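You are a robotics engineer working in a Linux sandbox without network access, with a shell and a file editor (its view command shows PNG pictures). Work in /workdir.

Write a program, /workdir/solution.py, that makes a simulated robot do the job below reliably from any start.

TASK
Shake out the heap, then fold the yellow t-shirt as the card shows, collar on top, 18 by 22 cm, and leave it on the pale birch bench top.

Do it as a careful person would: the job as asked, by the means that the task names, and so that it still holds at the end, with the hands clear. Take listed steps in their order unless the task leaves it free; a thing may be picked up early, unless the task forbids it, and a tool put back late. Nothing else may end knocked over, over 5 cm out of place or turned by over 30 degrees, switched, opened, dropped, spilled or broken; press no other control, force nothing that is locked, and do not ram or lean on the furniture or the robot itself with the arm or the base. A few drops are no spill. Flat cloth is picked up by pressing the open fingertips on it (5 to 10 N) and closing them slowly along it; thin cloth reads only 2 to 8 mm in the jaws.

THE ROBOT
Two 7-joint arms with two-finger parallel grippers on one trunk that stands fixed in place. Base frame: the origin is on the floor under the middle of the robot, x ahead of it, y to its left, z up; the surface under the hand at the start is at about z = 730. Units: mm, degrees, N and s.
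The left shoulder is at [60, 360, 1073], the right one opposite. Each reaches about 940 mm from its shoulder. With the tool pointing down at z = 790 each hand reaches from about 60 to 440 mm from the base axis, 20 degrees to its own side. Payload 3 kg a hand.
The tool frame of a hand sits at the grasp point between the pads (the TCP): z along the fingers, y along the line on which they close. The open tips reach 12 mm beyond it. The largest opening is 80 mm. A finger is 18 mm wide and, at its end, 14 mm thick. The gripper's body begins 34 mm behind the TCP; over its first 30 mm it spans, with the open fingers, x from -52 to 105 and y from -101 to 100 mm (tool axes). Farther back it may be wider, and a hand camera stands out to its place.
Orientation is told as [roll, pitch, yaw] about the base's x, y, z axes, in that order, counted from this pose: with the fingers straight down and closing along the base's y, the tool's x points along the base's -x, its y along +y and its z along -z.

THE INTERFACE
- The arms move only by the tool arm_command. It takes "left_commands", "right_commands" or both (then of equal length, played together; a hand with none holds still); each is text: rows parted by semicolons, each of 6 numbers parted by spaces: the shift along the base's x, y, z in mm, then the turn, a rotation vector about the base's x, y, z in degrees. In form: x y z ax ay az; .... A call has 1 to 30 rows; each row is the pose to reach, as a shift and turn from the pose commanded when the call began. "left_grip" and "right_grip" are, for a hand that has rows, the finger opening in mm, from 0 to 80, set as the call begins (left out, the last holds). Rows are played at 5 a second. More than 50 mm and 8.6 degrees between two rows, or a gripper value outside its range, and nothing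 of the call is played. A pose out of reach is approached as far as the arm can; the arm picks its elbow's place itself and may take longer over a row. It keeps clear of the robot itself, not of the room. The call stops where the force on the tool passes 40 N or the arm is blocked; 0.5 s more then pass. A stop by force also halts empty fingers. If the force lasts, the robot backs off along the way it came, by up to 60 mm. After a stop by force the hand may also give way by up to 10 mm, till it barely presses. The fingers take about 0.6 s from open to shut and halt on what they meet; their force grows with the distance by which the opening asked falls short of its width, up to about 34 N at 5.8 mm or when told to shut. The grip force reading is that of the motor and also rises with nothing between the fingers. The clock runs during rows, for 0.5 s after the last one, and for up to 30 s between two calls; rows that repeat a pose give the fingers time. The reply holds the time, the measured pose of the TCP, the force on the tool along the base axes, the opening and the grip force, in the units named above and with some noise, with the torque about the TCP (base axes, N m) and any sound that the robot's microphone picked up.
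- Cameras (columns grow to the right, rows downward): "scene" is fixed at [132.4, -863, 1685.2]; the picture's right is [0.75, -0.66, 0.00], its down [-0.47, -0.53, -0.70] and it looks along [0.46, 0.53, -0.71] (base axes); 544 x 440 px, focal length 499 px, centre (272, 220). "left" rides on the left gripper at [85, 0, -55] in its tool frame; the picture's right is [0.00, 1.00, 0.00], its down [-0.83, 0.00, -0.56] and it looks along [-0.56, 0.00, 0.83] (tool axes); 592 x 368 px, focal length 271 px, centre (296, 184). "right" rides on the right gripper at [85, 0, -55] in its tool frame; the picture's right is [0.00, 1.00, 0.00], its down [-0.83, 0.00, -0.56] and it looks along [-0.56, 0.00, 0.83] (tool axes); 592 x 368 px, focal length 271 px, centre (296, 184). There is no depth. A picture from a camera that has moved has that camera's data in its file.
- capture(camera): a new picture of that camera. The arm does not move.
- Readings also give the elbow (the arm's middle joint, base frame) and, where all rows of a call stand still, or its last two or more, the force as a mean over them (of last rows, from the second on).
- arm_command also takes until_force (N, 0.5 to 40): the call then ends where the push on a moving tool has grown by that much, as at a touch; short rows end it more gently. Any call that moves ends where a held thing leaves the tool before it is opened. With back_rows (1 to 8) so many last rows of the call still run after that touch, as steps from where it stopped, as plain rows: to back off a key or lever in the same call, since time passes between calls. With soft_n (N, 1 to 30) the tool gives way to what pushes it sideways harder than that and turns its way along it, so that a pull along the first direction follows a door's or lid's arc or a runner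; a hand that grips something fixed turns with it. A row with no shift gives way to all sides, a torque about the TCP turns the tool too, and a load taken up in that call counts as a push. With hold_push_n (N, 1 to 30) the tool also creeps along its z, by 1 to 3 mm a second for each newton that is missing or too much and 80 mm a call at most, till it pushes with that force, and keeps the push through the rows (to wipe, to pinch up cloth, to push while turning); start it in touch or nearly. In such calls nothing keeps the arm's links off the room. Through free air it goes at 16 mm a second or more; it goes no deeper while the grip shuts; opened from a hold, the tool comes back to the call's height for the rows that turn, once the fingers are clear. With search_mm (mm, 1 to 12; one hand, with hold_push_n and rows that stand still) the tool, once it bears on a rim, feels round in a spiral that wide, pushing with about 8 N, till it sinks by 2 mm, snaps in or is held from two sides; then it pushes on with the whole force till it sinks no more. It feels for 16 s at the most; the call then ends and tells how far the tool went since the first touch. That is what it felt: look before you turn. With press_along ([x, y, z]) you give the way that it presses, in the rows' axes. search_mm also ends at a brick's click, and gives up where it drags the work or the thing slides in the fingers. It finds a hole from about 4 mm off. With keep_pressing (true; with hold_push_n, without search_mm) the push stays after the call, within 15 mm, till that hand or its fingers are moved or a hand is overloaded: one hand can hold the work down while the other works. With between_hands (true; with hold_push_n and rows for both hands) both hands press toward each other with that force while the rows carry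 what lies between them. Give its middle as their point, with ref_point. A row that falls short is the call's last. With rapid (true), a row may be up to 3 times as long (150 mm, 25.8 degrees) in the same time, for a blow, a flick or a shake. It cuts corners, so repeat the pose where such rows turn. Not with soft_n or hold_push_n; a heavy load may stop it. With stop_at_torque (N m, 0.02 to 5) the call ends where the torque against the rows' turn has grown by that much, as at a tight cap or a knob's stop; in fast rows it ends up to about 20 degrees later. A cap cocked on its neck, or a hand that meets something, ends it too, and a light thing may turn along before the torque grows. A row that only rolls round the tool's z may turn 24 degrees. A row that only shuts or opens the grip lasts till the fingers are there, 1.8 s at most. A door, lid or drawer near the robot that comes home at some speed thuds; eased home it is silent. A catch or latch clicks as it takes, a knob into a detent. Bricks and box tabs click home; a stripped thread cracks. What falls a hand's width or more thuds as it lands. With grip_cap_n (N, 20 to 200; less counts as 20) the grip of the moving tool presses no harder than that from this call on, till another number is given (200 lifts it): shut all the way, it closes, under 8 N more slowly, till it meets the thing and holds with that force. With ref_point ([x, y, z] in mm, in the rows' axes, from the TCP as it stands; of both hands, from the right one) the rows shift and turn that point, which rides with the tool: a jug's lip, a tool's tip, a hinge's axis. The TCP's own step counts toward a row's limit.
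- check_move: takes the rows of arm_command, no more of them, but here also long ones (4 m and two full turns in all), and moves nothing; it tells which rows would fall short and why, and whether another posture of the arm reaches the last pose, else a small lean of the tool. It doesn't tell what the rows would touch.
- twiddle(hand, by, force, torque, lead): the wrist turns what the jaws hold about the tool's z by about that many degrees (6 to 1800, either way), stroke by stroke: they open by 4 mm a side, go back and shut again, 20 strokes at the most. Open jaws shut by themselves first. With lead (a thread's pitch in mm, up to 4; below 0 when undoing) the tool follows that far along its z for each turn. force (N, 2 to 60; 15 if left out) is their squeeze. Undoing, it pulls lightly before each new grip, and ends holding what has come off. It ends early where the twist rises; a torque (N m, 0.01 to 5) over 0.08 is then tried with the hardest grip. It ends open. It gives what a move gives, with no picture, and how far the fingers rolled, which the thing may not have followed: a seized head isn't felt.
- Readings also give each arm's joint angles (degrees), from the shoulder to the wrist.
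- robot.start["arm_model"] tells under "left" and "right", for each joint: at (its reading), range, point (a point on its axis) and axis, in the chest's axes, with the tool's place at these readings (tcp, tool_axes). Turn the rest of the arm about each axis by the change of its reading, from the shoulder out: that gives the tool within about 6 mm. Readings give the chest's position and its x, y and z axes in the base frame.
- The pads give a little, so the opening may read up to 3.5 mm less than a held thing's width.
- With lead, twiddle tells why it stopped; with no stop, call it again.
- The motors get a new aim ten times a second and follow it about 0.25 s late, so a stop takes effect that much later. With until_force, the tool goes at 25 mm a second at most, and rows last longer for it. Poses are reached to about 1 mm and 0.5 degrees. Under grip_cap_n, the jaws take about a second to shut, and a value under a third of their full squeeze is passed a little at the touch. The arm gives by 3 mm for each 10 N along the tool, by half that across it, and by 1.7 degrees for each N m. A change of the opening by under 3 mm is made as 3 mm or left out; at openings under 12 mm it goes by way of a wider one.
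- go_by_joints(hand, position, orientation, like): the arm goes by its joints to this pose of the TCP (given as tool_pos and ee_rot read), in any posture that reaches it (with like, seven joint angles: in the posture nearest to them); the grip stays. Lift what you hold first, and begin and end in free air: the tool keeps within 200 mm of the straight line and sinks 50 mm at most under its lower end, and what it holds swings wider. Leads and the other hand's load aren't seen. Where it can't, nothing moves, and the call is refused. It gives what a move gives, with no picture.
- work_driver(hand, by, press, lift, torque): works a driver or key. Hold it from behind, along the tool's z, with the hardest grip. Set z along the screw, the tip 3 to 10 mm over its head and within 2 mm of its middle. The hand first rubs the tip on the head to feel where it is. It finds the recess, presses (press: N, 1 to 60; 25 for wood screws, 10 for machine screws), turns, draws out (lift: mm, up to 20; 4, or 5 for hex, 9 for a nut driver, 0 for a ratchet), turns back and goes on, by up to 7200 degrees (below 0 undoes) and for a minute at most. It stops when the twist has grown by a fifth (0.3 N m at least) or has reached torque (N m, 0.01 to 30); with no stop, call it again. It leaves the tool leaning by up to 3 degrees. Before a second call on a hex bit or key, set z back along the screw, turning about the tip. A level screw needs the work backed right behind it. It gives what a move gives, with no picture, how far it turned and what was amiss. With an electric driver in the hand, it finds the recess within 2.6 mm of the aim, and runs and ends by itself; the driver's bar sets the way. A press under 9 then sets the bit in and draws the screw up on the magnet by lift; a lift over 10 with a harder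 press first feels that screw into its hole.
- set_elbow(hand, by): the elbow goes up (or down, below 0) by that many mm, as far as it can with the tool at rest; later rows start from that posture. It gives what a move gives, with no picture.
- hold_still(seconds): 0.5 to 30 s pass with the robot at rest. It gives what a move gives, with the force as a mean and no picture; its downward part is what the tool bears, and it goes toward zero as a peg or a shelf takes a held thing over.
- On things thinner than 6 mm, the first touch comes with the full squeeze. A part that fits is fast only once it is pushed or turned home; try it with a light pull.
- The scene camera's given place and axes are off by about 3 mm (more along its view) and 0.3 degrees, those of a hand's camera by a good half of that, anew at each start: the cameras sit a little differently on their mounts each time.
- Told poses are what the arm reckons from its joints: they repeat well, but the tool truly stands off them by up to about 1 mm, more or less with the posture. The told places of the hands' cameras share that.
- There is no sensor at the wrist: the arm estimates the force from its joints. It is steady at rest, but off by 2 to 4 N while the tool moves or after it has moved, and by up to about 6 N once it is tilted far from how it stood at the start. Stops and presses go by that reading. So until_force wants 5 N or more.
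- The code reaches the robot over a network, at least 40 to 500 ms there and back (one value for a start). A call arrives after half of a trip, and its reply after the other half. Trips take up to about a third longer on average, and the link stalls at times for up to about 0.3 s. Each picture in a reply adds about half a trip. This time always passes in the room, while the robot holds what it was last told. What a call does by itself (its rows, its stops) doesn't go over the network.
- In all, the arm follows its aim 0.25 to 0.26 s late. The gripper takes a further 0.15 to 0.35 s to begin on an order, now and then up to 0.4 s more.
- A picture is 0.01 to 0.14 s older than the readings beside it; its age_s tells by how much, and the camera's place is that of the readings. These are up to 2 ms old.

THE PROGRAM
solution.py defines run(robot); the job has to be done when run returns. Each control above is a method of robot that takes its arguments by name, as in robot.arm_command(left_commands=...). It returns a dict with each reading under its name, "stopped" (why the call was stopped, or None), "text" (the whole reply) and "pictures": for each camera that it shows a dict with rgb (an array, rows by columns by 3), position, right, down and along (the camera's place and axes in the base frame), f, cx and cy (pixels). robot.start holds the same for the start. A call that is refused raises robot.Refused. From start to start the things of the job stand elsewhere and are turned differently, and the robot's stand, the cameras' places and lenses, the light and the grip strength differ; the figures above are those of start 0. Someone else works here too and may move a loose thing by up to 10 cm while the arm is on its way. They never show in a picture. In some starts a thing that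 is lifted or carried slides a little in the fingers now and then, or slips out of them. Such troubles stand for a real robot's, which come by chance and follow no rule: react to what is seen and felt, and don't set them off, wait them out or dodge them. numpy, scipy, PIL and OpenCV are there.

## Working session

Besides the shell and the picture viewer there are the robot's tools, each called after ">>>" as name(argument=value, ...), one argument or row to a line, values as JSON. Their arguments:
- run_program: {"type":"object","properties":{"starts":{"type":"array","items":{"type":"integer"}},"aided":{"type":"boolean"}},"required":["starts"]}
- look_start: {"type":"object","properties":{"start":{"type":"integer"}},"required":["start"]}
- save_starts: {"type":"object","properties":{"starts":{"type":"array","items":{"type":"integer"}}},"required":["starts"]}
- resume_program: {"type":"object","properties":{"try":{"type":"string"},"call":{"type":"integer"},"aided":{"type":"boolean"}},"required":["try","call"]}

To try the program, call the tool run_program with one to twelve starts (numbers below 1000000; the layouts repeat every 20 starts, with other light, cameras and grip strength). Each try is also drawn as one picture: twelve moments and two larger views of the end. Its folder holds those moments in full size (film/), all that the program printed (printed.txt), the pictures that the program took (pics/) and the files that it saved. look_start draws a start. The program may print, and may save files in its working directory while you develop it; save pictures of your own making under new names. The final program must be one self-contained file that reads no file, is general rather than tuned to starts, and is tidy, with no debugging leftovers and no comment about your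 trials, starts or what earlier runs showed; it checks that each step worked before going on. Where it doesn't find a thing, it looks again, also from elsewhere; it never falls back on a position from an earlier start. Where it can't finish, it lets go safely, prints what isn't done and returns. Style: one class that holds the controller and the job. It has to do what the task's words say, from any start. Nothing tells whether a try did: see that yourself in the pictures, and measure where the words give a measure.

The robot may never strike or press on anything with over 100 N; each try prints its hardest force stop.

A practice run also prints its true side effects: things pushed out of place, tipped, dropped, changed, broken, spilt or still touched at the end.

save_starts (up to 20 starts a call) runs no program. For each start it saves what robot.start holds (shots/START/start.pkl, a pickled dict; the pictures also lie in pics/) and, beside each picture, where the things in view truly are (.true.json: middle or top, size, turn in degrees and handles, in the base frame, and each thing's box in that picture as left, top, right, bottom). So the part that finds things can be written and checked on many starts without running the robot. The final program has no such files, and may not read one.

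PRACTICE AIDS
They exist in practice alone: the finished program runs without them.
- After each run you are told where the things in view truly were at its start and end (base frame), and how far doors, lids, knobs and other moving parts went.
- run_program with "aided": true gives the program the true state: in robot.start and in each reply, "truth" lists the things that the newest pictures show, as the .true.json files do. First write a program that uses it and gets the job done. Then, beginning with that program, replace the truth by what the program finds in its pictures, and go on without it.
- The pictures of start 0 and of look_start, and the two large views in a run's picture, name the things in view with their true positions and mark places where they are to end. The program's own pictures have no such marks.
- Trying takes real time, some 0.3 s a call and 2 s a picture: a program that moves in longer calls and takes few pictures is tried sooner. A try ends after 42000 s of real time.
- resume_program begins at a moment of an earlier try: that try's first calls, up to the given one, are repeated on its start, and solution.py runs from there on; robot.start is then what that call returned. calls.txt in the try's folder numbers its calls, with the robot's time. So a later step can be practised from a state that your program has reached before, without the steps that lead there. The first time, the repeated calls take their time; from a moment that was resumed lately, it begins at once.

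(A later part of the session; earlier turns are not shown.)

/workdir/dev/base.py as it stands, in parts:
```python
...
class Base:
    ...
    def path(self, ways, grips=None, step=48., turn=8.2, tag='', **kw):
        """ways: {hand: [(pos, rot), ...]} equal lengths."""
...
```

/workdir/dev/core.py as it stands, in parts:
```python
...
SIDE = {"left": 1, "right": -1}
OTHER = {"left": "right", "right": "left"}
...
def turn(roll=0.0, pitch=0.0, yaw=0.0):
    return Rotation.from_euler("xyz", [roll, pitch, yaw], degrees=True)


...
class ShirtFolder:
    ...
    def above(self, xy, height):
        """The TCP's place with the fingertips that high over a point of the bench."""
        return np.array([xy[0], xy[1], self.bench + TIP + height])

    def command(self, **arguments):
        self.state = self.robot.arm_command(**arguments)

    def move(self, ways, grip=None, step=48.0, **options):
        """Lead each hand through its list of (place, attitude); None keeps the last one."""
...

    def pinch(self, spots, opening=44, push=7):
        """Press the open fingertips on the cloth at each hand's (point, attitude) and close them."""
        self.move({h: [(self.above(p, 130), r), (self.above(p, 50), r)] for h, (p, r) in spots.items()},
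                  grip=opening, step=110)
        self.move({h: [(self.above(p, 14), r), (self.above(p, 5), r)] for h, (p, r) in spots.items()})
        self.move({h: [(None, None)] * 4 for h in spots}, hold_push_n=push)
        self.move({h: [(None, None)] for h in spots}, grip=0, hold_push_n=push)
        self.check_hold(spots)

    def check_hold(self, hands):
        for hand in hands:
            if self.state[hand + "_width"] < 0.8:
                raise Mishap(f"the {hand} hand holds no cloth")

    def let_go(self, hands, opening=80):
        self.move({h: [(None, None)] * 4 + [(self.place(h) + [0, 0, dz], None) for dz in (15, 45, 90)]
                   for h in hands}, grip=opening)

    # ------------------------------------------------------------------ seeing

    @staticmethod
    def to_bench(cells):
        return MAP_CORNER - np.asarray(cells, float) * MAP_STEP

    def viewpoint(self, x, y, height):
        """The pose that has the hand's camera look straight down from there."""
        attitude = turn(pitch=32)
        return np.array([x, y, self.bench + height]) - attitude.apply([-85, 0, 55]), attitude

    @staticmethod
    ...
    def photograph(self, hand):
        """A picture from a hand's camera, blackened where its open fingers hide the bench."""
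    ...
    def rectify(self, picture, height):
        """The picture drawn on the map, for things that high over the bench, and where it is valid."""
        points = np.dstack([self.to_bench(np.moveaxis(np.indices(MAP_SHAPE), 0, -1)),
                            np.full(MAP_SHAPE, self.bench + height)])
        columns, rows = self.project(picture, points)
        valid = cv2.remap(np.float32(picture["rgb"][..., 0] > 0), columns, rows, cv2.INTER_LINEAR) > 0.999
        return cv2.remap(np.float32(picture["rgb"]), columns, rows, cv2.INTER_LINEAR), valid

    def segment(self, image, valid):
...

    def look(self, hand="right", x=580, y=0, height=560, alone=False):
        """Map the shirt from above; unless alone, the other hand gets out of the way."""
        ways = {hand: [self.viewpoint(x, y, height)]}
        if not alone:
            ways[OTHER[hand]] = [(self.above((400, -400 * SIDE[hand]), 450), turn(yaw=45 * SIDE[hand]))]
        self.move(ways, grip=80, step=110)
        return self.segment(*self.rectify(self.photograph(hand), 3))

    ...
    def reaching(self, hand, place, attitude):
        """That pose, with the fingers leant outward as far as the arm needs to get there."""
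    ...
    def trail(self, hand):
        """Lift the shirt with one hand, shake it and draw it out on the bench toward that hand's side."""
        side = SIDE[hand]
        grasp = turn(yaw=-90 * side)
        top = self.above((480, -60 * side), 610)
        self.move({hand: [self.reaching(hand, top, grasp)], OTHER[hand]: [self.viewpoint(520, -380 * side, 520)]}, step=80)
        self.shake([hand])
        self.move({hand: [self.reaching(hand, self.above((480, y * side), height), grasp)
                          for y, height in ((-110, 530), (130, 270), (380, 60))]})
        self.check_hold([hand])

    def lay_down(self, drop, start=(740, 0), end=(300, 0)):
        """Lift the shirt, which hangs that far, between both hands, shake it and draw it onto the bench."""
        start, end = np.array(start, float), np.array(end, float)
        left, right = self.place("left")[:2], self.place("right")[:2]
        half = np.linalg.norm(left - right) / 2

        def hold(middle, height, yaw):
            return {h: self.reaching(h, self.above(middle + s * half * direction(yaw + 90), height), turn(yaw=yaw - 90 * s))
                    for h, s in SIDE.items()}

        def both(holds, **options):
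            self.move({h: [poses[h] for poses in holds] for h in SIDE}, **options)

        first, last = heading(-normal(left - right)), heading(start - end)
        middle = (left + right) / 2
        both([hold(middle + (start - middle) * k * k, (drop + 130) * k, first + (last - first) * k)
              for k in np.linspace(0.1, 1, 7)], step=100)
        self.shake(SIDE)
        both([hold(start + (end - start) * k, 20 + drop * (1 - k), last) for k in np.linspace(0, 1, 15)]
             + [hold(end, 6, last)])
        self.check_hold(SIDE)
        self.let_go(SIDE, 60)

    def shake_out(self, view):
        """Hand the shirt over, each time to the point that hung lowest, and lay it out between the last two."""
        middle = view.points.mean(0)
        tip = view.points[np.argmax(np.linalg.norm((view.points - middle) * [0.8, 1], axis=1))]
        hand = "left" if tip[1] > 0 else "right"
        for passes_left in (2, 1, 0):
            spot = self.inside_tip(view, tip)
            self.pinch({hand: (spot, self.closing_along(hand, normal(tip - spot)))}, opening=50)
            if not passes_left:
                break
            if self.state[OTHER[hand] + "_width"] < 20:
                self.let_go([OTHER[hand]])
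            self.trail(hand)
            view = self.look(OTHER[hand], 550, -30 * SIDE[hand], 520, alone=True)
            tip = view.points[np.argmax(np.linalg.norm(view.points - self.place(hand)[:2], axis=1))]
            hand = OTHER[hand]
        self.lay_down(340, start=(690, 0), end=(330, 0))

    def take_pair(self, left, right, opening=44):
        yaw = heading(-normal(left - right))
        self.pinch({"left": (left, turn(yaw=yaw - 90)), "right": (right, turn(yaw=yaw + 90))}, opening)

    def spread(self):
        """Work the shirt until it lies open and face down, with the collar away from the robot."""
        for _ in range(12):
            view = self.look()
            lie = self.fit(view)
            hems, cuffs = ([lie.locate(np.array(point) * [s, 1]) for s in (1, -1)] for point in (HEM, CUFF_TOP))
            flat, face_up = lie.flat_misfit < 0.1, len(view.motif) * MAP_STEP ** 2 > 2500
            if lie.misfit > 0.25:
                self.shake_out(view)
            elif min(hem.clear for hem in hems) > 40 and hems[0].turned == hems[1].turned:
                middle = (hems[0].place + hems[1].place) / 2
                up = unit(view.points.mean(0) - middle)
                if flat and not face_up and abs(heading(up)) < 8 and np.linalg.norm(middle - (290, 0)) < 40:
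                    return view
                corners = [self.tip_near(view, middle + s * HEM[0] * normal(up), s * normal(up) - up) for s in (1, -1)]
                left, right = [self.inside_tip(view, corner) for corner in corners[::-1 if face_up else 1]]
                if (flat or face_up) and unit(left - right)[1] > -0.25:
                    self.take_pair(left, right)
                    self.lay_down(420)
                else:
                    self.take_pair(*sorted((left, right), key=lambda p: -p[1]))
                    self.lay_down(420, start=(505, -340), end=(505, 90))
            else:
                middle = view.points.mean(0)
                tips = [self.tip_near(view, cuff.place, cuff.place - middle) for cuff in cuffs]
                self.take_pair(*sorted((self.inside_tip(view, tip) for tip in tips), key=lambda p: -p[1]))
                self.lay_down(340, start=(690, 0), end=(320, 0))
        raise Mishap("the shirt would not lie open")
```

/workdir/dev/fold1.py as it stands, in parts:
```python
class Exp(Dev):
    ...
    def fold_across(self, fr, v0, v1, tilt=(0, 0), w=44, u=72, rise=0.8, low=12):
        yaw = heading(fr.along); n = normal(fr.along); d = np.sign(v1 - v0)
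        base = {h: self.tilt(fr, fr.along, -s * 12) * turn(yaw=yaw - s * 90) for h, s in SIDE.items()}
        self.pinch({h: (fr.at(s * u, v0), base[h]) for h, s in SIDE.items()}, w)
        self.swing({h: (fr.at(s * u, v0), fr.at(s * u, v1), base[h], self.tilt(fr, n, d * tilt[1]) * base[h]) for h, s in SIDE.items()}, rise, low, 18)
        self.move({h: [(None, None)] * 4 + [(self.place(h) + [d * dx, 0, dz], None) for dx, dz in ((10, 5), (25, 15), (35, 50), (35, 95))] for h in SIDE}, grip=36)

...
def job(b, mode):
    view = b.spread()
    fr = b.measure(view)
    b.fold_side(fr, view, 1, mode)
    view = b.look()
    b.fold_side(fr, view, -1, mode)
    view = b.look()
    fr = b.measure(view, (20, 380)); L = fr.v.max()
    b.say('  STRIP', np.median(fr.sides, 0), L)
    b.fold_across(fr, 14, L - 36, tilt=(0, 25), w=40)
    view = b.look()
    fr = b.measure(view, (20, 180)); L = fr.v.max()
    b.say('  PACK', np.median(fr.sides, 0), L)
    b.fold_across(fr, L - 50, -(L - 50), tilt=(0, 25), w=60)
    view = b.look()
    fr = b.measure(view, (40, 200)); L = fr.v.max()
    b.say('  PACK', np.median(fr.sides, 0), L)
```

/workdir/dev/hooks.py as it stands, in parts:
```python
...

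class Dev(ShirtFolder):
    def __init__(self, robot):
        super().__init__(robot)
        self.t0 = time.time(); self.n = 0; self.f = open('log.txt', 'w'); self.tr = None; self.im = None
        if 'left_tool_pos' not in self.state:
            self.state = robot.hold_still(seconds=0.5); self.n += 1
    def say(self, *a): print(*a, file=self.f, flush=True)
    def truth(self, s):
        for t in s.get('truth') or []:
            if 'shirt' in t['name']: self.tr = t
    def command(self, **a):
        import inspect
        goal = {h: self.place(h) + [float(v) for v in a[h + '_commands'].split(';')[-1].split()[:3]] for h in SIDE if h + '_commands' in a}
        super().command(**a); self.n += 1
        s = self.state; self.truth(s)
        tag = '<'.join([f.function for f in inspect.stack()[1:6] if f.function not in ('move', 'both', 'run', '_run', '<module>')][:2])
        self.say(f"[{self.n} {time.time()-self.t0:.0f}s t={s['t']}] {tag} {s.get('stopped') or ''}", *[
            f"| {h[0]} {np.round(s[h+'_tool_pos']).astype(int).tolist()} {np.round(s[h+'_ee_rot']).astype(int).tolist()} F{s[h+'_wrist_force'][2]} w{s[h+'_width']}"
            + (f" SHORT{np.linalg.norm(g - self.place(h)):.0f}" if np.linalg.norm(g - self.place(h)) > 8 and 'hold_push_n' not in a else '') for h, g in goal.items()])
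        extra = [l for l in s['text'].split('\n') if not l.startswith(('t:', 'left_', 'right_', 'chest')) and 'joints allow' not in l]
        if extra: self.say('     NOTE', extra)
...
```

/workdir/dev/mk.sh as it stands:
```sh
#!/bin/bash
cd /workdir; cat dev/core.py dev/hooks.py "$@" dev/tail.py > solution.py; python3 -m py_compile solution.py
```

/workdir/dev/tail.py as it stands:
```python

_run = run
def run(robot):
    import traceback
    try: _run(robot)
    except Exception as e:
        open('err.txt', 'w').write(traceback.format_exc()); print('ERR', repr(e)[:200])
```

>>> run_program(
  starts=[1,2],
)

```text
start 1: the program ran to its end; ended at 24 s after 12 calls; force stops 1, the hardest at 40 N; side effects: none; picture: runs/005_start1/film.png
truly, at the start (base frame, mm): pale birch bench top top [650.0, -30.0, 730.0], turned -90.0 degrees; yellow t-shirt middle [487.0, -99.0, 762.0], its own corners (two of the hem, then the upper outer ends) [[566.0, -95.0, 731.0], [494.0, -104.0, 731.0], [438.0, -1.0, 731.0], [542.0, -176.0, 731.0]], the middle of its top edge [403.0, -77.0, 735.0], 21% lying open; folding card middle [902.0, -67.0, 863.0], turned -99.0 degrees
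truly, at the end (base frame, mm): pale birch bench top top [650.0, -30.0, 730.0], turned -90.0 degrees; yellow t-shirt middle [697.0, -529.0, 760.0], its own corners (two of the hem, then the upper outer ends) [[691.0, -418.0, 732.0], [655.0, -535.0, 731.0], [582.0, -497.0, 733.0], [728.0, -584.0, 731.0]], the middle of its top edge [613.0, -558.0, 740.0], 22% lying open; folding card middle [902.0, -67.0, 863.0], turned -99.0 degrees
truly, parts that move: sash of the big window turns from 0 (shut) to 80 (open) degrees: 0 at the start, 0 to 0 on the way, 0 at the end
ERR Mishap('a move was stopped (stopped in row 1 (right hand): the force on the tool passed its limit at 40 N (the readings are from after the stop); the commanded pose is now the measured one)')

start 2: the program ran to its end; ended at 70 s after 27 calls; force stops 0; side effects: window handle2 is still touched; picture: runs/005_start2/film.png
truly, at the start (base frame, mm): pale birch bench top top [650.0, -30.0, 730.0], turned -90.0 degrees; yellow t-shirt middle [487.0, -99.0, 762.0], its own corners (two of the hem, then the upper outer ends) [[566.0, -95.0, 731.0], [494.0, -104.0, 731.0], [438.0, -1.0, 731.0], [542.0, -176.0, 731.0]], the middle of its top edge [403.0, -77.0, 735.0], 21% lying open; folding card middle [907.0, -26.0, 863.0], turned -85.0 degrees; handle of the big window middle [244.0, 619.0, 1177.0], turned to 0.0 degrees (shut 0.0, open 90.0)
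truly, at the end (base frame, mm): pale birch bench top top [650.0, -30.0, 730.0], turned -90.0 degrees; yellow t-shirt middle [696.0, -533.0, 760.0], its own corners (two of the hem, then the upper outer ends) [[681.0, -430.0, 732.0], [664.0, -511.0, 731.0], [582.0, -499.0, 731.0], [725.0, -589.0, 734.0]], the middle of its top edge [614.0, -577.0, 740.0], 22% lying open; folding card middle [907.0, -26.0, 863.0], turned -85.0 degrees
truly, parts that move: handle of the big window turns from 0 (shut) to 90 (open) degrees: 0 at the start, 0 to 0 on the way, 0 at the end; sash of the big window turns from 0 (shut) to 80 (open) degrees: 0 at the start, 0 to 0 on the way, 0 at the end
ERR Mishap('a move was stopped (stopped in row 4 (left hand): the arm was blocked (forearm on something outside); the commanded pose is now the measured one)')
```

```bash
cd /workdir; for d in runs/005*; do grep -E 'SHORT|NOTE|FIT' $d/log.txt | cut -c1-260; tail -2 $d/log.txt; cat $d/err.txt | tail -4; done
```

```text
[7 130s t=15.3] look<spread  | l [400, 401, 1194] [0, 0, -45] F-1.4 w80.0 | r [634, -69, 1158] [0, 28, 0] F-0.1 w79.5 SHORT81
     NOTE ['right hand out of reach, approached as far as the arm can: row 6 (row 6: the arm is stretched; short by 81.0 mm and 4.0 degrees)']
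  FIT 8 0.028 0.619 motif 0
     NOTE ['stops so far: 1, the hardest at 40 N', 'stopped in row 1 (right hand): the force on the tool passed its limit at 40 N (the readings are from after the stop); the commanded pose is now the measured one']
[12 136s t=23.7] pinch<pinch stopped in row 1 (right hand): the force on the tool passed its limit at 40 N (the readings are from after the stop); the commanded pose is now the measured one | l [364, 249, 743] [0, 0, -57] F0.9 w0.0 | r [579, -81, 742] [0, 0, 123] F0.0 w3.2
     NOTE ['stops so far: 1, the hardest at 40 N', 'stopped in row 1 (right hand): the force on the tool passed its limit at 40 N (the readings are from after the stop); the commanded pose is now the measured one']
    ~~~~~~~~~^^^^^^^^^^^^^^^^^^^^^^^^^^^^^^^^^^^^^^^^^^^^^^^^^^^^^^^^^^^^^^
  File "solution.py", line 98, in move
    raise Mishap(f"a move was stopped ({self.state['stopped']})")
<run_path>.Mishap: a move was stopped (stopped in row 1 (right hand): the force on the tool passed its limit at 40 N (the readings are from after the stop); the commanded pose is now the measured one)
[7 134s t=15.0] look<spread  | l [400, 400, 1193] [0, 0, -45] F-0.4 w80.0 | r [635, -71, 1158] [0, 28, 0] F0.7 w80.0 SHORT82
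     NOTE ['right hand out of reach, approached as far as the arm can: row 6 (row 6: the arm is stretched; short by 82.0 mm and 4.0 degrees)']
  FIT 8 0.028 0.626 motif 0
[17 151s t=41.2] look<spread  | l [400, 401, 1194] [0, 0, -45] F0.2 w80.0 | r [595, -18, 1166] [3, 30, 9] F0.2 w80.0 SHORT46
     NOTE ['right hand out of reach, approached as far as the arm can: row 5 (row 5: the arm is stretched; short by 46.0 mm and 8.0 degrees)']
  FIT 18 0.018 0.341 motif 0
[23 160s t=53.9] lay_down<spread  | l [659, -306, 1271] [48, 30, -162] F0.3 w0.0 SHORT41 | r [358, -340, 1292] [0, 0, 0] F0.9 w0.0
     NOTE ['left hand out of reach, approached as far as the arm can: row 11 (row 11: the arm is stretched; short by 41.0 mm and 6.0 degrees)']
[27 171s t=69.7] look<spread stopped in row 4 (left hand): the arm was blocked (forearm on something outside); the commanded pose is now the measured one | l [584, 174, 941] [1, 1, -142] F-0.7 w79.6 SHORT385 | r [436, 63, 941] [0, 9, 0] F0.2 w79.8 SHORT324
     NOTE ['the left forearm leant on something, up to 47 N', 'hardest press of base, trunk or arm so far: 40 N', 'stops so far: 1', 'stopped in row 4 (left hand): the arm was blocked (forearm on something outside); the commanded pose is now the measured one']
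[27 171s t=69.7] look<spread stopped in row 4 (left hand): the arm was blocked (forearm on something outside); the commanded pose is now the measured one | l [584, 174, 941] [1, 1, -142] F-0.7 w79.6 SHORT385 | r [436, 63, 941] [0, 9, 0] F0.2 w79.8 SHORT324
     NOTE ['the left forearm leant on something, up to 47 N', 'hardest press of base, trunk or arm so far: 40 N', 'stops so far: 1', 'stopped in row 4 (left hand): the arm was blocked (forearm on something outside); the commanded pose is now the measured one']
    ~~~~~~~~~^^^^^^^^^^^^^^^^^^^^^^^^^
  File "solution.py", line 98, in move
    raise Mishap(f"a move was stopped ({self.state['stopped']})")
<run_path>.Mishap: a move was stopped (stopped in row 4 (left hand): the arm was blocked (forearm on something outside); the commanded pose is now the measured one)
```

```bash
cd /workdir; grep -E '^\[(9|10|11|12) ' runs/005_start[12]/log.txt -h | sed 's/stopped.*one//' | cut -c1-200
python3 - <<'EOF'
import re
s=open('dev/core.py').read()
s=s.replace('''straight down from there."""
        attitude = turn(pitch=32)''','''down from there, past its fingers."""
        attitude = turn(pitch=23)''')
s=s.replace('x=580, y=0, height=560','x=490, y=0, height=570').replace('self.look(OTHER[hand], 550, -30 * SIDE[hand], 520','self.look(OTHER[hand], 480, -30 * SIDE[hand], 540')
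s=s.replace('self.viewpoint(520, -380 * side, 520)','self.viewpoint(440, -360 * side, 520)').replace('(400, -400 * SIDE[hand]), 450','(450, -370 * SIDE[hand]), 450')
s=s.replace('turn(yaw=yaw - 90 * s))\n','turn(yaw=yaw - 55 * s))\n').replace('turn(yaw=yaw - 90)), "right": (right, turn(yaw=yaw + 90))','turn(yaw=yaw - 55)), "right": (right, turn(yaw=yaw + 55))')
s=s.replace('start=(505, -340), end=(505, 90)','start=(490, 270), end=(505, -100)').replace('(drop + 130) * k','(drop + 110) * k')
open('dev/core.py','w').write(s)
s=open('dev/hooks.py').read()
s=s.replace('''w{s[h+'_width']}"''','''w{s[h+'_width']} e{np.round(s[h+'_elbow']).astype(int).tolist()} j3={s[h+'_joint angles'][2]:.0f} j7={s[h+'_joint angles'][6]:.0f}".replace(', ', ',')''').replace("{s.get('stopped') or ''}","{'STOP' if s.get('stopped') else ''}")
open('dev/hooks.py','w').write(s)
EOF
cat > dev/t3.py <<'EOF'
def run(robot):
    b = Dev(robot)
    P = lambda *a: np.array(a, float)
    b.move({'left': [(P(450, 370, 1190), turn(yaw=-45))]}, step=110)
    for step in (110, 48):
        for p, r in [((600, -150, 1000), turn(yaw=0)), ((600, -150, 1000), turn(yaw=90)), ((600, -150, 1000), turn(yaw=145)), ((600, -150, 1000), turn(yaw=179)), ((600, -150, 1000), turn(yaw=55)), ((350, 100, 1000), turn(yaw=-35)),
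                  b.reaching('right', (640, 100, 1270), turn(yaw=145)), ((650, -100, 950), turn(yaw=145)), b.viewpoint(490, 0, 570), ((450, -370, 1190), turn(yaw=45)), ((300, -150, 950), turn(yaw=55)),
                  b.reaching('right', (480, 60, 1353), turn(yaw=90)), ((480, -380, 900), turn(yaw=90)), ((600, -235, 950), turn(roll=22) * turn(yaw=90)), ((600, 55, 950), turn(roll=-35) * turn(yaw=90))]:
            b.move({'right': [(P(*p), r)]}, step=step)
EOF
dev/mk.sh dev/t3.py
```

```text
[9 134s t=19.7] pinch<pinch  | l [364, 249, 793] [0, 0, -57] F1.3 w44.1 | r [579, -81, 793] [0, 0, 123] F0.8 w43.5
[10 134s t=20.8] pinch<pinch  | l [364, 249, 748] [0, 0, -57] F2.0 w44.1 | r [579, -82, 748] [0, 0, 123] F0.1 w43.5
[11 135s t=22.4] pinch<pinch  | l [364, 249, 744] [0, 0, -57] F1.8 w44.1 | r [580, -82, 742] [0, 0, 123] F8.5 w44.4
[12 136s t=23.7] pinch<pinch  | l [364, 249, 743] [0, 0, -57] F0.9 w0.0 | r [579, -81, 742] [0, 0, 123] F0.0 w3.2
[9 138s t=19.1] pinch<pinch  | l [363, 249, 793] [0, 0, -57] F0.7 w44.0 | r [579, -82, 794] [0, 0, 123] F0.3 w43.8
[10 139s t=20.2] pinch<pinch  | l [365, 249, 748] [0, 0, -57] F1.9 w44.0 | r [579, -81, 748] [0, 0, 123] F1.2 w43.8
[11 140s t=21.6] pinch<pinch  | l [365, 250, 745] [0, 0, -57] F2.1 w44.0 | r [580, -82, 742] [0, 0, 123] F5.3 w43.8
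[12 141s t=23.6] pinch<pinch  | l [364, 249, 743] [0, 0, -57] F0.6 w0.0 | r [579, -81, 742] [0, 0, 123] F7.2 w0.0
```

>>> run_program(
  starts=[1],
  aided=true,
)

```text
start 1: the program ran to its end; ended at 76 s after 31 calls; force stops 0; side effects: none; picture: runs/006_start1/film.png
truly, at the start (base frame, mm): pale birch bench top top [650.0, -30.0, 730.0], turned -90.0 degrees; yellow t-shirt middle [487.0, -99.0, 762.0], its own corners (two of the hem, then the upper outer ends) [[566.0, -95.0, 731.0], [494.0, -104.0, 731.0], [438.0, -1.0, 731.0], [542.0, -176.0, 731.0]], the middle of its top edge [403.0, -77.0, 735.0], 21% lying open; folding card middle [902.0, -67.0, 863.0], turned -99.0 degrees
truly, at the end (base frame, mm): pale birch bench top top [650.0, -30.0, 730.0], turned -90.0 degrees; yellow t-shirt middle [487.0, -99.0, 762.0], its own corners (two of the hem, then the upper outer ends) [[566.0, -95.0, 731.0], [494.0, -104.0, 731.0], [438.0, -1.0, 731.0], [542.0, -176.0, 731.0]], the middle of its top edge [403.0, -77.0, 735.0], 21% lying open; handle of the big window middle [244.0, 619.0, 1177.0], turned to 0.0 degrees (shut 0.0, open 90.0); folding card middle [902.0, -67.0, 863.0], turned -99.0 degrees; sash of the big window middle [517.0, 694.0, 1465.0], turned to 0.0 degrees (shut 0.0, open 80.0)
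truly, parts that move: sash of the big window turns from 0 (shut) to 80 (open) degrees: 0 at the start, 0 to 0 on the way, 0 at the end; handle of the big window turns from 0 (shut) to 90 (open) degrees: 0 at the start, 0 to 0 on the way, 0 at the end
```

```bash
cd /workdir; sed 's/ F.*w[0-9.]* / /' runs/006*/log.txt | cut -c1-150
```

```text
[1 1s t=1.3] _run_code  | l [450,371,1190] [0,0,-45] e[-32,385,1385] j3=-8 j7=-43
[2 1s t=2.3] _run_code  | r [600,-149,1001] [0,0,0] e[186,-314,1371] j3=4 j7=22
[3 3s t=4.0] _run_code  | r [599,-151,999] [0,0,90] e[188,-320,1371] j3=10 j7=-68
[4 3s t=5.4] _run_code  | r [600,-150,1000] [0,0,145] e[190,-323,1370] j3=15 j7=-121
[5 4s t=6.5] _run_code  | r [600,-150,1000] [0,0,179] e[190,-325,1370] j3=18 j7=-155
[6 5s t=8.7] _run_code  | r [600,-150,1000] [0,0,54] e[188,-318,1371] j3=9 j7=-32
[7 6s t=10.5] _run_code  | r [348,100,1000] [0,0,-35] e[123,-276,1382] j3=23 j7=95
[8 8s t=13.2] _run_code  | r [642,99,1269] [-20,6,144] e[242,-256,1323] j3=29 j7=-101
[9 9s t=15.0] _run_code  | r [650,-101,950] [0,0,145] e[264,-318,1325] j3=24 j7=-113
[10 10s t=17.3] _run_code  | r [547,1,1217] [0,23,0] e[248,-256,1319] j3=10 j7=38
[11 11s t=19.2] _run_code  | r [449,-370,1189] [0,0,46] e[-31,-397,1385] j3=-11 j7=-42
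[12 12s t=21.0] _run_code  | r [301,-150,951] [0,0,55] e[-26,-391,1386] j3=12 j7=-20
[13 13s t=23.2] _run_code  | r [480,60,1353] [-2,-2,90] e[176,-256,1360] j3=13 j7=-43
[14 15s t=25.7] _run_code  | r [479,-380,900] [0,0,90] e[121,-369,1394] j3=-15 j7=-92
[15 16s t=26.9] _run_code  | r [601,-235,950] [0,-22,90] e[193,-332,1370] j3=-9 j7=-105
[16 17s t=28.9] _run_code  | r [600,56,949] [0,35,90] e[253,-141,1220] j3=-12 j7=-45
[17 19s t=32.1] _run_code  | r [600,-150,1001] [0,0,0] e[178,-293,1370] j3=-23 j7=18
[18 21s t=35.2] _run_code  | r [600,-150,999] [0,0,90] e[180,-296,1370] j3=-18 j7=-72
[19 22s t=37.4] _run_code  | r [600,-151,1000] [0,0,145] e[181,-302,1371] j3=-13 j7=-126
[20 23s t=39.3] _run_code  | r [600,-150,1000] [0,0,179] e[182,-304,1371] j3=-9 j7=-159
[21 25s t=43.2] _run_code  | r [599,-150,1000] [0,0,55] e[179,-295,1370] j3=-20 j7=-36
[22 27s t=46.4] _run_code  | r [350,100,1000] [0,0,-35] e[115,-270,1382] j3=-4 j7=92
[23 30s t=51.7] _run_code  | r [640,99,1270] [-20,6,144] e[220,-231,1327] j3=-2 j7=-107
[24 31s t=54.2] _run_code  | r [650,-99,951] [0,0,145] e[241,-268,1329] j3=-6 j7=-123
[25 34s t=58.7] _run_code  | r [546,1,1216] [0,23,0] e[232,-229,1318] j3=-20 j7=31
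[26 35s t=61.1] _run_code  | r [450,-371,1189] [0,0,46] e[-15,-487,1365] j3=-33 j7=-28
[27 36s t=63.6] _run_code  | r [300,-150,951] [0,0,55] e[25,-453,1384] j3=-17 j7=-4
[28 38s t=66.6] _run_code  | r [480,60,1354] [-2,-2,90] e[162,-239,1359] j3=-21 j7=-48
[29 40s t=70.3] _run_code  | r [480,-380,899] [0,0,90] e[122,-390,1392] j3=-54 j7=-87
[30 42s t=72.8] _run_code  | r [600,-235,950] [0,-21,90] e[187,-287,1365] j3=-47 j7=-111
[31 44s t=76.1] _run_code  | r [601,55,951] [0,35,90] e[214,-99,1196] j3=-45 j7=-57
```

```bash
cd /workdir; python3 - <<'EOF'
s=open('dev/core.py').read()
a=s.index('    def look('); b=s.index('    @staticmethod\n    def fold_pattern')
s=s[:a]+'''    def park(self, hands=tuple(SIDE)):
        """Take empty hands up and aside, and bring an elbow that has drifted back upright."""
        poses = {h: (self.above((470, 330 * SIDE[h]), 400), turn(yaw=-30 * SIDE[h])) for h in hands}
        self.move({h: [pose] for h, pose in poses.items()}, grip=80, step=100)
        for hand, (place, attitude) in poses.items():
            joints = self.state[hand + "_joint angles"]
            if abs(joints[2]) > 12 or abs(joints[4]) > 6:
                self.state = self.robot.go_by_joints(
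                    hand=hand, position=place.tolist(), orientation=attitude.as_euler("xyz", degrees=True).tolist(),
                    like=[4, joints[1], 0, joints[3], 0, joints[5], -26])

    def look(self, hand="right", x=490, y=0, height=570):
        """Map the shirt from above."""
        self.move({hand: [self.viewpoint(x, y, height)]}, grip=80, step=110)
        return self.segment(*self.rectify(self.photograph(hand), 3))

    def survey(self):
        self.park()
        return self.look()

'''+s[b:]
s=s.replace(', alone=True','').replace('view = self.look()','view = self.survey()')
s=s.replace('''        self.move({h: [(self.above(p, 14), r), (self.above(p, 5), r)] for h, (p, r) in spots.items()})
        self.move({h: [(None, None)] * 4 for h in spots}, hold_push_n=push)
''','''        self.move({h: [(self.above(p, 14 + thick), r), (self.above(p, 4 + thick), r)] for h, (p, r) in spots.items()})
        for _ in range(4):
            self.move({h: [(None, None)] * 4 for h in spots}, hold_push_n=push)
            if all(self.state[h + "_wrist_force"][2] > 0.55 * push for h in spots):
                break
''').replace('opening=44, push=7)','opening=44, push=7, thick=0)')
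open('dev/core.py','w').write(s)
s=open('dev/fold1.py').read().replace('b.look()','b.survey()').replace("for h, s in SIDE.items()}, w)","for h, s in SIDE.items()}, w, thick=5)")
open('dev/fold1.py','w').write(s)
s=open('dev/hooks.py').read()
s=s.replace('''class Dev(ShirtFolder):
    def __init__(self, robot):
        super().__init__(robot)
''','''class Count:
    def __init__(self, robot, dev): self.r = robot; self.d = dev; self.start = robot.start; self.Refused = robot.Refused
    def __getattr__(self, name):
        def f(**k):
            self.d.n += 1
            r = getattr(self.r, name)(**k); self.d.truth(r)
            if name == 'go_by_joints': self.d.say(f"[{self.d.n} t={r['t']}] joints", k['hand'], r[k['hand'] + '_joint angles'], r['stopped'])
            return r
        return f

class Dev(ShirtFolder):
    def __init__(self, robot):
        robot = Count(robot, self)
        super().__init__(robot)
''').replace("; self.n += 1","")
open('dev/hooks.py','w').write(s)
s=open('dev/dry.py').read().replace("    def check_hold","""    def command(self, **a):
        if 'hold_push_n' in a and 0 in (a.get('left_grip'), a.get('right_grip')) and self.n > 6: return
        super().command(**a)
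    def check_hold""")
open('dev/dry.py','w').write(s)
EOF
dev/mk.sh dev/fold1.py dev/dry.py
```

```text
(no output)
```

>>> run_program(
  starts=[1,2],
  aided=true,
)

```text
start 1: the program ran to its end; ended at 135 s after 56 calls; force stops 0; side effects: window handle2 is still touched; picture: runs/007_start1/film.png
truly, at the start (base frame, mm): pale birch bench top top [650.0, -30.0, 730.0], turned -90.0 degrees; yellow t-shirt middle [487.0, -99.0, 762.0], its own corners (two of the hem, then the upper outer ends) [[566.0, -95.0, 731.0], [494.0, -104.0, 731.0], [438.0, -1.0, 731.0], [542.0, -176.0, 731.0]], the middle of its top edge [403.0, -77.0, 735.0], 21% lying open; folding card middle [902.0, -67.0, 863.0], turned -99.0 degrees
truly, at the end (base frame, mm): pale birch bench top top [650.0, -30.0, 730.0], turned -90.0 degrees; yellow t-shirt middle [702.0, -536.0, 758.0], its own corners (two of the hem, then the upper outer ends) [[678.0, -436.0, 732.0], [658.0, -530.0, 731.0], [586.0, -503.0, 732.0], [751.0, -600.0, 737.0]], the middle of its top edge [615.0, -575.0, 743.0], 22% lying open
ERR Mishap('a move was stopped (stopped in row 6 (left hand): the arm was blocked (forearm on something outside); the commanded pose is now the measured one)')

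start 2: the program ran to its end; ended at 150 s after 68 calls; force stops 1, the hardest at 40 N; side effects: none; picture: runs/007_start2/film.png
truly, at the start (base frame, mm): pale birch bench top top [650.0, -30.0, 730.0], turned -90.0 degrees; yellow t-shirt middle [487.0, -99.0, 762.0], its own corners (two of the hem, then the upper outer ends) [[566.0, -95.0, 731.0], [494.0, -104.0, 731.0], [438.0, -1.0, 731.0], [542.0, -176.0, 731.0]], the middle of its top edge [403.0, -77.0, 735.0], 21% lying open; folding card middle [907.0, -26.0, 863.0], turned -85.0 degrees; handle of the big window middle [244.0, 619.0, 1177.0], turned to 0.0 degrees (shut 0.0, open 90.0)
truly, at the end (base frame, mm): pale birch bench top top [650.0, -30.0, 730.0], turned -90.0 degrees; yellow t-shirt middle [705.0, -538.0, 762.0], its own corners (two of the hem, then the upper outer ends) [[691.0, -563.0, 737.0], [695.0, -555.0, 737.0], [591.0, -485.0, 734.0], [683.0, -584.0, 739.0]], the middle of its top edge [619.0, -564.0, 735.0], 20% lying open; folding card middle [907.0, -26.0, 863.0], turned -85.0 degrees
truly, parts that move: handle of the big window turns from 0 (shut) to 90 (open) degrees: 0 at the start, 0 to 0 on the way, 0 at the end
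ERR Mishap('a move was stopped (stopped in row 3 (right hand): the force on the tool passed its limit at 40 N (the readings are from after the stop); the commanded pose is now the measured one)')
```

```bash
cd /workdir; cat > dev/sum.py <<'EOF'
#!/usr/bin/env python3
import sys,glob,re,os
key=lambda s:[int(t) if t.isdigit() else t for t in re.split(r'(\d+)',s)]
pat=sys.argv[2] if len(sys.argv)>2 else 'SHORT|STOP|NOTE'
for d in sorted(glob.glob(f'/workdir/runs/{sys.argv[1]}*'),key=key):
    t=open(d+'/log.txt').read()
    ey=[int(m) for m in re.findall(r'\| l [^|]*? e\[-?\d+,(-?\d+)',t)]
    print('==',os.path.basename(d),'left elbow max y',max(ey+[0]),re.findall(r'^\[.*?\]',t,re.M)[-1])
    seen=set()
    for l in t.split('\n'):
        if re.search(pat,l) and l not in seen: print(l[:int(os.environ.get('W',200))]); seen.add(l)
    if os.path.exists(d+'/err.txt'): print(open(d+'/err.txt').read()[-300:])
EOF
chmod +x dev/sum.py; dev/sum.py 007; grep 'pinch<' runs/007_start1/log.txt | sed -n 5,16p | sed 's/ e\[[^|]*//g' | cut -c1-150
```

```text
== 007_start1 left elbow max y 528 [56 518s t=134.8]
[56 518s t=134.8] command<pinch STOP | l [579,252,927] [-3,-17,-78] F0.1 w40.0 e[209,528,1310] j3=-103 j7=-49 SHORT138 | r [355,121,941] [0,22,73] F0.3 w40.0 e[223,-218,1318] j3=38 j7=1 SHORT159
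     NOTE ['the left forearm leant on something, up to 43 N', 'stops so far: 1', 'stopped in row 6 (left hand): the arm was blocked (forearm on something outside); the commanded pose is now the measur
      ^^^^^^^^^^^^^^^^^^^^^^^
  File "solution.py", line 98, in move
    raise Mishap(f"a move was stopped ({self.state['stopped']})")
<run_path>.Mishap: a move was stopped (stopped in row 6 (left hand): the arm was blocked (forearm on something outside); the commanded pose is now the measured one)

== 007_start2 left elbow max y 372 [68 451s t=150.2]
[68 451s t=150.2] command<pinch STOP | l [304,-150,745] [0,0,0] F0.0 w36.4 e[236,164,1266] j3=20 j7=85 | r [605,-231,742] [0,0,0] F-0.1 w36.2 e[312,-315,1276] j3=4 j7=18
     NOTE ['stops so far: 1, the hardest at 40 N', 'stopped in row 3 (right hand): the force on the tool passed its limit at 40 N (the readings are from after the stop); the commanded pose is now the 
 "solution.py", line 98, in move
    raise Mishap(f"a move was stopped ({self.state['stopped']})")
<run_path>.Mishap: a move was stopped (stopped in row 3 (right hand): the force on the tool passed its limit at 40 N (the readings are from after the stop); the commanded pose is now the measured one)
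```

```bash
cd /workdir; tail -8 runs/007_start1/log.txt | grep '^\[' | cut -c1-210;  tail -5 runs/007_start2/log.txt | grep '^\[' | cut -c1-210; grep -E 'pinch' runs/007_start2/log.txt | sed 's/ e\[[^|]*//g' | sed -n 5,18p; grep joints runs/007_start2/log.txt
```

```text
[51 511s t=125.0] command<let_go  | l [300,148,839] [0,0,-55] F-1.8 w60.0 e[68,292,1392] j3=57 j7=-31 | r [300,-147,839] [0,0,55] F0.5 w60.0 e[86,-310,1395] j3=31 j7=-22
[52 512s t=126.8] command<park  | l [470,330,1143] [0,0,-30] F-0.7 w80.0 e[-7,284,1383] j3=27 j7=-38 | r [470,-331,1142] [0,0,30] F0.0 w80.0 e[-8,-347,1392] j3=6 j7=-29
[53 t=128.6] joints left [2.3, -26.6, 1.7, 135.1, 0.9, 71.3, -26.5] None
[54 514s t=130.5] command<look  | r [547,2,1216] [0,23,0] F1.0 w80.0 e[258,-270,1316] j3=27 j7=41
[56 518s t=134.8] command<pinch STOP | l [579,252,927] [-3,-17,-78] F0.1 w40.0 e[209,528,1310] j3=-103 j7=-49 SHORT138 | r [355,121,941] [0,22,73] F0.3 w40.0 e[223,-218,1318] j3=38 j7=1 SHORT159
[66 449s t=147.3] command<pinch  | l [301,-152,796] [0,0,0] F1.9 w36.4 e[223,186,1297] j3=25 j7=83 | r [605,-231,796] [0,0,0] F1.7 w36.2 e[284,-322,1308] j3=5 j7=17
[67 451s t=149.1] command<pinch  | l [304,-150,745] [0,0,0] F1.9 w36.4 e[236,165,1267] j3=20 j7=85 | r [605,-231,744] [0,0,0] F0.4 w36.2 e[311,-315,1277] j3=4 j7=18
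[68 451s t=150.2] command<pinch STOP | l [304,-150,745] [0,0,0] F0.0 w36.4 e[236,164,1266] j3=20 j7=85 | r [605,-231,742] [0,0,0] F-0.1 w36.2 e[312,-315,1276] j3=4 j7=18
[10 356s t=18.9] command<pinch  | l [364,248,792] [0,0,-22] F1.1 w44.0| r [579,-83,793] [0,0,88] F1.8 w43.6
[11 358s t=20.7] command<pinch  | l [364,249,748] [0,0,-22] F1.5 w44.0| r [578,-82,748] [0,0,88] F0.6 w43.6
[12 359s t=22.1] command<pinch  | l [364,250,744] [0,0,-22] F2.5 w44.0| r [579,-81,742] [0,0,88] F6.3 w43.6
[13 360s t=23.6] command<pinch  | l [364,249,742] [0,0,-22] F7.5 w43.8| r [579,-81,742] [0,0,88] F4.9 w43.6
[22 374s t=44.3] command<pinch  | l [630,157,793] [0,0,-55] F0.4 w44.0| r [630,-136,793] [0,0,55] F0.7 w43.6
[23 375s t=45.3] command<pinch  | l [629,157,747] [0,0,-55] F2.2 w44.0| r [630,-137,746] [0,0,55] F2.1 w43.6
[24 376s t=46.8] command<pinch  | l [629,157,743] [0,0,-55] F5.3 w43.8| r [630,-137,742] [0,0,55] F3.8 w43.6
[25 377s t=48.2] command<pinch  | l [629,157,743] [0,0,-55] F6.3 w43.8| r [630,-138,742] [0,0,55] F8.1 w43.6
[35 397s t=76.3] command<pinch  | l [357,88,794] [0,0,35] F1.1 w44.0| r [652,91,795] [0,0,145] F1.8 w43.6
[36 399s t=78.1] command<pinch  | l [358,91,746] [0,0,35] F0.9 w44.0| r [653,89,745] [0,0,145] F0.9 w43.6
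[37 400s t=79.6] command<pinch  | l [358,91,742] [0,0,35] F7.1 w44.0| r [654,89,742] [0,0,145] F7.3 w43.2
[46 416s t=102.3] command<pinch  | l [652,90,792] [0,0,-145] F1.5 w44.0| r [358,90,793] [0,0,-35] F0.6 w43.6
[47 418s t=104.2] command<pinch  | l [653,90,746] [0,0,-145] F2.3 w44.0| r [358,89,747] [0,0,-35] F1.0 w43.6
[48 419s t=105.6] command<pinch  | l [653,90,743] [0,0,-145] F4.0 w43.8| r [358,89,742] [0,0,-35] F4.5 w43.6
[19 t=38.6] joints right [3.8, -26.6, 0.4, 135.0, 0.2, 71.6, -25.9] None
[31 t=68.0] joints left [2.1, -26.8, 1.8, 135.1, 0.8, 71.4, -26.7] None
[32 t=70.6] joints right [-2.9, -26.7, 6.0, 134.9, 2.9, 71.7, -28.4] None
[43 t=96.2] joints right [3.2, -26.7, 0.8, 135.1, 0.6, 71.4, -26.3] None
[54 t=122.9] joints left [1.8, -26.5, 2.0, 134.8, 0.9, 71.8, -26.7] None
```

```bash
cd /workdir
cat > dev/mock.py <<'EOF'
import sys, os, runpy, numpy as np, inspect
from scipy.spatial.transform import Rotation as R
SIDE={'left':1,'right':-1}
U=lambda v:v/np.linalg.norm(v)
def skel(h,p,r):
    S=np.array([60,360*SIDE[h],1073.]); z=r.apply([0,0,-1.]); top=p-207*z; f=top-S
    for _ in range(25):
        W=top-88*U(f-z*(f@z)); d=W-S; D=np.linalg.norm(d); e=d/D; up=U(np.array([0,0,1.])-e*e[2])
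        a=(326.6**2-392.8**2+D*D)/(2*D); E=S+a*e+np.sqrt(max(326.6**2-a*a,0))*up
        g=U(W-E); n=U(up-g*(up@g)); f=0.5*U(f)+0.5*(g*np.cos(.2116)-n*np.sin(.2116))
    K=W-384*U(f)
    seg=lambda a,b,rad:[(*(a+(b-a)*k),rad) for k in np.linspace(0,1,12)]
    y=r.apply([0,1.,0]); x=r.apply([-1.,0,0])
    pts=seg(S,E,65)+seg(E,K,65)+seg(K,W,65)+seg(W,top,50)+seg(top-30*z,p-100*z,48)+seg(p-70*z+75*y,p-70*z-75*y,30)+seg(p-60*z,p-55*z+85*x,22)+seg(p-40*z,p,14)
    return np.array(pts),E,D
def clear(P):
    a,b=[skel(h,*P[h])[0] for h in SIDE]
    d=np.linalg.norm(a[:,None,:3]-b[None,:,:3],axis=2)-a[:,None,3]-b[None,:,3]
    i,j=np.unravel_index(d.argmin(),d.shape); N='upper elbow fore wrist flange hand cam finger'.split()
    return round(d.min()),N[i//12],N[j//12]
class Robot:
    class Refused(Exception): pass
    def __init__(s):
        s.P={'left':(np.array([553,367,1000.]),R.identity()),'right':(np.array([547,-102,1067.]),R.identity())}; s.w={'left':80,'right':80}; s.t=0; s.F=0; s.n=0; s.start=s.st()
    def st(s):
        d=dict(t=round(s.t,1),stopped=None,text='',pictures={})
        for h,(p,r) in s.P.items():
            d.update({h+'_tool_pos':p.tolist(),h+'_ee_rot':r.as_euler('xyz',degrees=True).tolist(),h+'_width':s.w[h],h+'_wrist_force':[0,0,s.F],h+'_joint angles':[0]*7,h+'_elbow':skel(h,p,r)[1].tolist()})
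        return d
    def hold_still(s,seconds): s.n+=1; return s.st()
    def arm_command(s,**a):
        s.n+=1
        rows={h:np.array([[float(v) for v in r.split()] for r in a[h+'_commands'].split(';')]) for h in SIDE if h+'_commands' in a}
        P0=dict(s.P); worst=(999,); far=0
        for h in rows:
            q=np.vstack([np.zeros(6),rows[h]]); k=3 if a.get('rapid') else 1
            rr=R.from_rotvec(q[:,3:],degrees=True)
            assert len(q)<=31 and np.linalg.norm(np.diff(q[:,:3],axis=0),axis=1).max()<=50*k and np.degrees((rr[1:]*rr[:-1].inv()).magnitude()).max()<=8.6*k
        for i in range(len(rows[h])):
            for h in rows: s.P[h]=(P0[h][0]+rows[h][i,:3],R.from_rotvec(rows[h][i,3:],degrees=True)*P0[h][1]); far=max(far,skel(h,*s.P[h])[2])
            worst=min(worst,clear(s.P)+(i,[s.P[h][0].astype(int).tolist() for h in SIDE])); s.t+=.2
        s.t+=.8; s.F=a.get('hold_push_n',0)
        for h in rows:
            if h+'_grip' in a: s.w[h]=max(a[h+'_grip'],4)
        if worst[0]<int(os.environ.get('C',70)) or far>708: print(s.n,[f.function for f in inspect.stack()[1:8] if f.function not in ('f','command','move','both')][:2],worst,'reach',round(far))
        return s.st()
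    def capture(s,camera):
        s.n+=1
        p,r=s.P.get(camera,s.P['left'])
        return dict(pictures={camera:dict(rgb=np.full((368,592,3),(130,125,110),'u1'),position=p+r.apply([-85,0,55]),right=r.apply([0,1.,0]),down=r.apply([.826,0,.564]),along=r.apply([.564,0,-.826]),f=271.3,cx=296,cy=184)})
if __name__=='__main__':
    d='/workdir/tmp/mock_start'+sys.argv[1]; os.makedirs(d,exist_ok=True); os.chdir(d)
    r=Robot(); runpy.run_path('/workdir/solution.py')['_run'](r); print('t',r.t)
EOF
python3 dev/mock.py 1; python3 dev/mock.py 2 | tail -22
```

```text
23 ['lay_down'] (41, 'hand', 'fore', 10, [[343, 264, 1273], [636, 275, 1273]]) reach 694
24 ['shake', 'lay_down'] (41, 'hand', 'fore', 0, [[343, 264, 1163], [636, 275, 1163]]) reach 694
25 ['lay_down'] (42, 'hand', 'fore', 0, [[343, 264, 1228], [636, 275, 1228]]) reach 695
26 ['let_go', 'lay_down'] (50, 'flange', 'fore', 6, [[358, -105, 839], [651, -94, 839]]) reach 573
40 ['pinch', 'pinch'] (29, 'fore', 'flange', 4, [[621, 129, 918], [389, 74, 930]]) reach 635
41 ['pinch', 'pinch'] (68, 'fore', 'flange', 0, [[652, 89, 757], [358, 89, 757]]) reach 576
50 ['pinch', 'pinch'] (1, 'fore', 'flange', 3, [[577, 251, 927], [352, 122, 941]]) reach 651
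53 ['swing', 'fold_side'] (57, 'fore', 'fore', 13, [[604, -47, 751], [304, 31, 751]]) reach 670
54 ['fold_side', 'job'] (55, 'fore', 'fore', 5, [[604, -72, 766], [304, 6, 766]]) reach 691
55 ['park', 'survey'] (56, 'hand', 'hand', 0, [[582, -17, 895], [332, -62, 895]]) reach 621
58 ['pinch', 'pinch'] (56, 'flange', 'fore', 4, [[332, -72, 918], [595, -192, 930]]) reach 636
61 ['swing', 'fold_side'] (57, 'fore', 'fore', 13, [[304, -31, 751], [604, 47, 751]]) reach 670
62 ['fold_side', 'job'] (55, 'fore', 'fore', 5, [[304, -6, 766], [604, 72, 766]]) reach 691
63 ['park', 'survey'] (56, 'hand', 'hand', 0, [[332, 62, 895], [582, 17, 895]]) reach 621
66 ['pinch', 'pinch'] (48, 'fore', 'fore', 5, [[303, 72, 793], [303, -72, 793]]) reach 601
67 ['pinch', 'pinch'] (-6, 'fore', 'fore', 1, [[303, 72, 752], [303, -72, 752]]) reach 361
68 ['pinch', 'pinch'] (-6, 'fore', 'fore', 0, [[303, 72, 752], [303, -72, 752]]) reach 361
69 ['swing', 'fold_across'] (27, 'fore', 'fore', 0, [[305, 72, 770], [305, -72, 770]]) reach 680
t 152.9999999999999
23 ['lay_down'] (41, 'hand', 'fore', 10, [[343, 264, 1273], [636, 275, 1273]]) reach 694
24 ['shake', 'lay_down'] (41, 'hand', 'fore', 0, [[343, 264, 1163], [636, 275, 1163]]) reach 694
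25 ['lay_down'] (42, 'hand', 'fore', 0, [[343, 264, 1228], [636, 275, 1228]]) reach 695
26 ['let_go', 'lay_down'] (50, 'flange', 'fore', 6, [[358, -105, 839], [651, -94, 839]]) reach 573
40 ['pinch', 'pinch'] (29, 'fore', 'flange', 4, [[621, 129, 918], [389, 74, 930]]) reach 635
41 ['pinch', 'pinch'] (68, 'fore', 'flange', 0, [[652, 89, 757], [358, 89, 757]]) reach 576
50 ['pinch', 'pinch'] (40, 'hand', 'hand', 1, [[523, 290, 1035], [449, 60, 1078]]) reach 625
54 ['fold_side', 'job'] (56, 'fore', 'flange', 7, [[604, -87, 846], [302, -6, 846]]) reach 621
62 ['fold_side', 'job'] (56, 'flange', 'fore', 7, [[302, 6, 846], [604, 87, 846]]) reach 621
66 ['pinch', 'pinch'] (48, 'fore', 'fore', 5, [[303, 72, 793], [303, -72, 793]]) reach 601
67 ['pinch', 'pinch'] (-6, 'fore', 'fore', 1, [[303, 72, 752], [303, -72, 752]]) reach 361
68 ['pinch', 'pinch'] (-6, 'fore', 'fore', 0, [[303, 72, 752], [303, -72, 752]]) reach 361
69 ['swing', 'fold_across'] (27, 'fore', 'fore', 0, [[305, 72, 770], [305, -72, 770]]) reach 680
t 152.9999999999999
```

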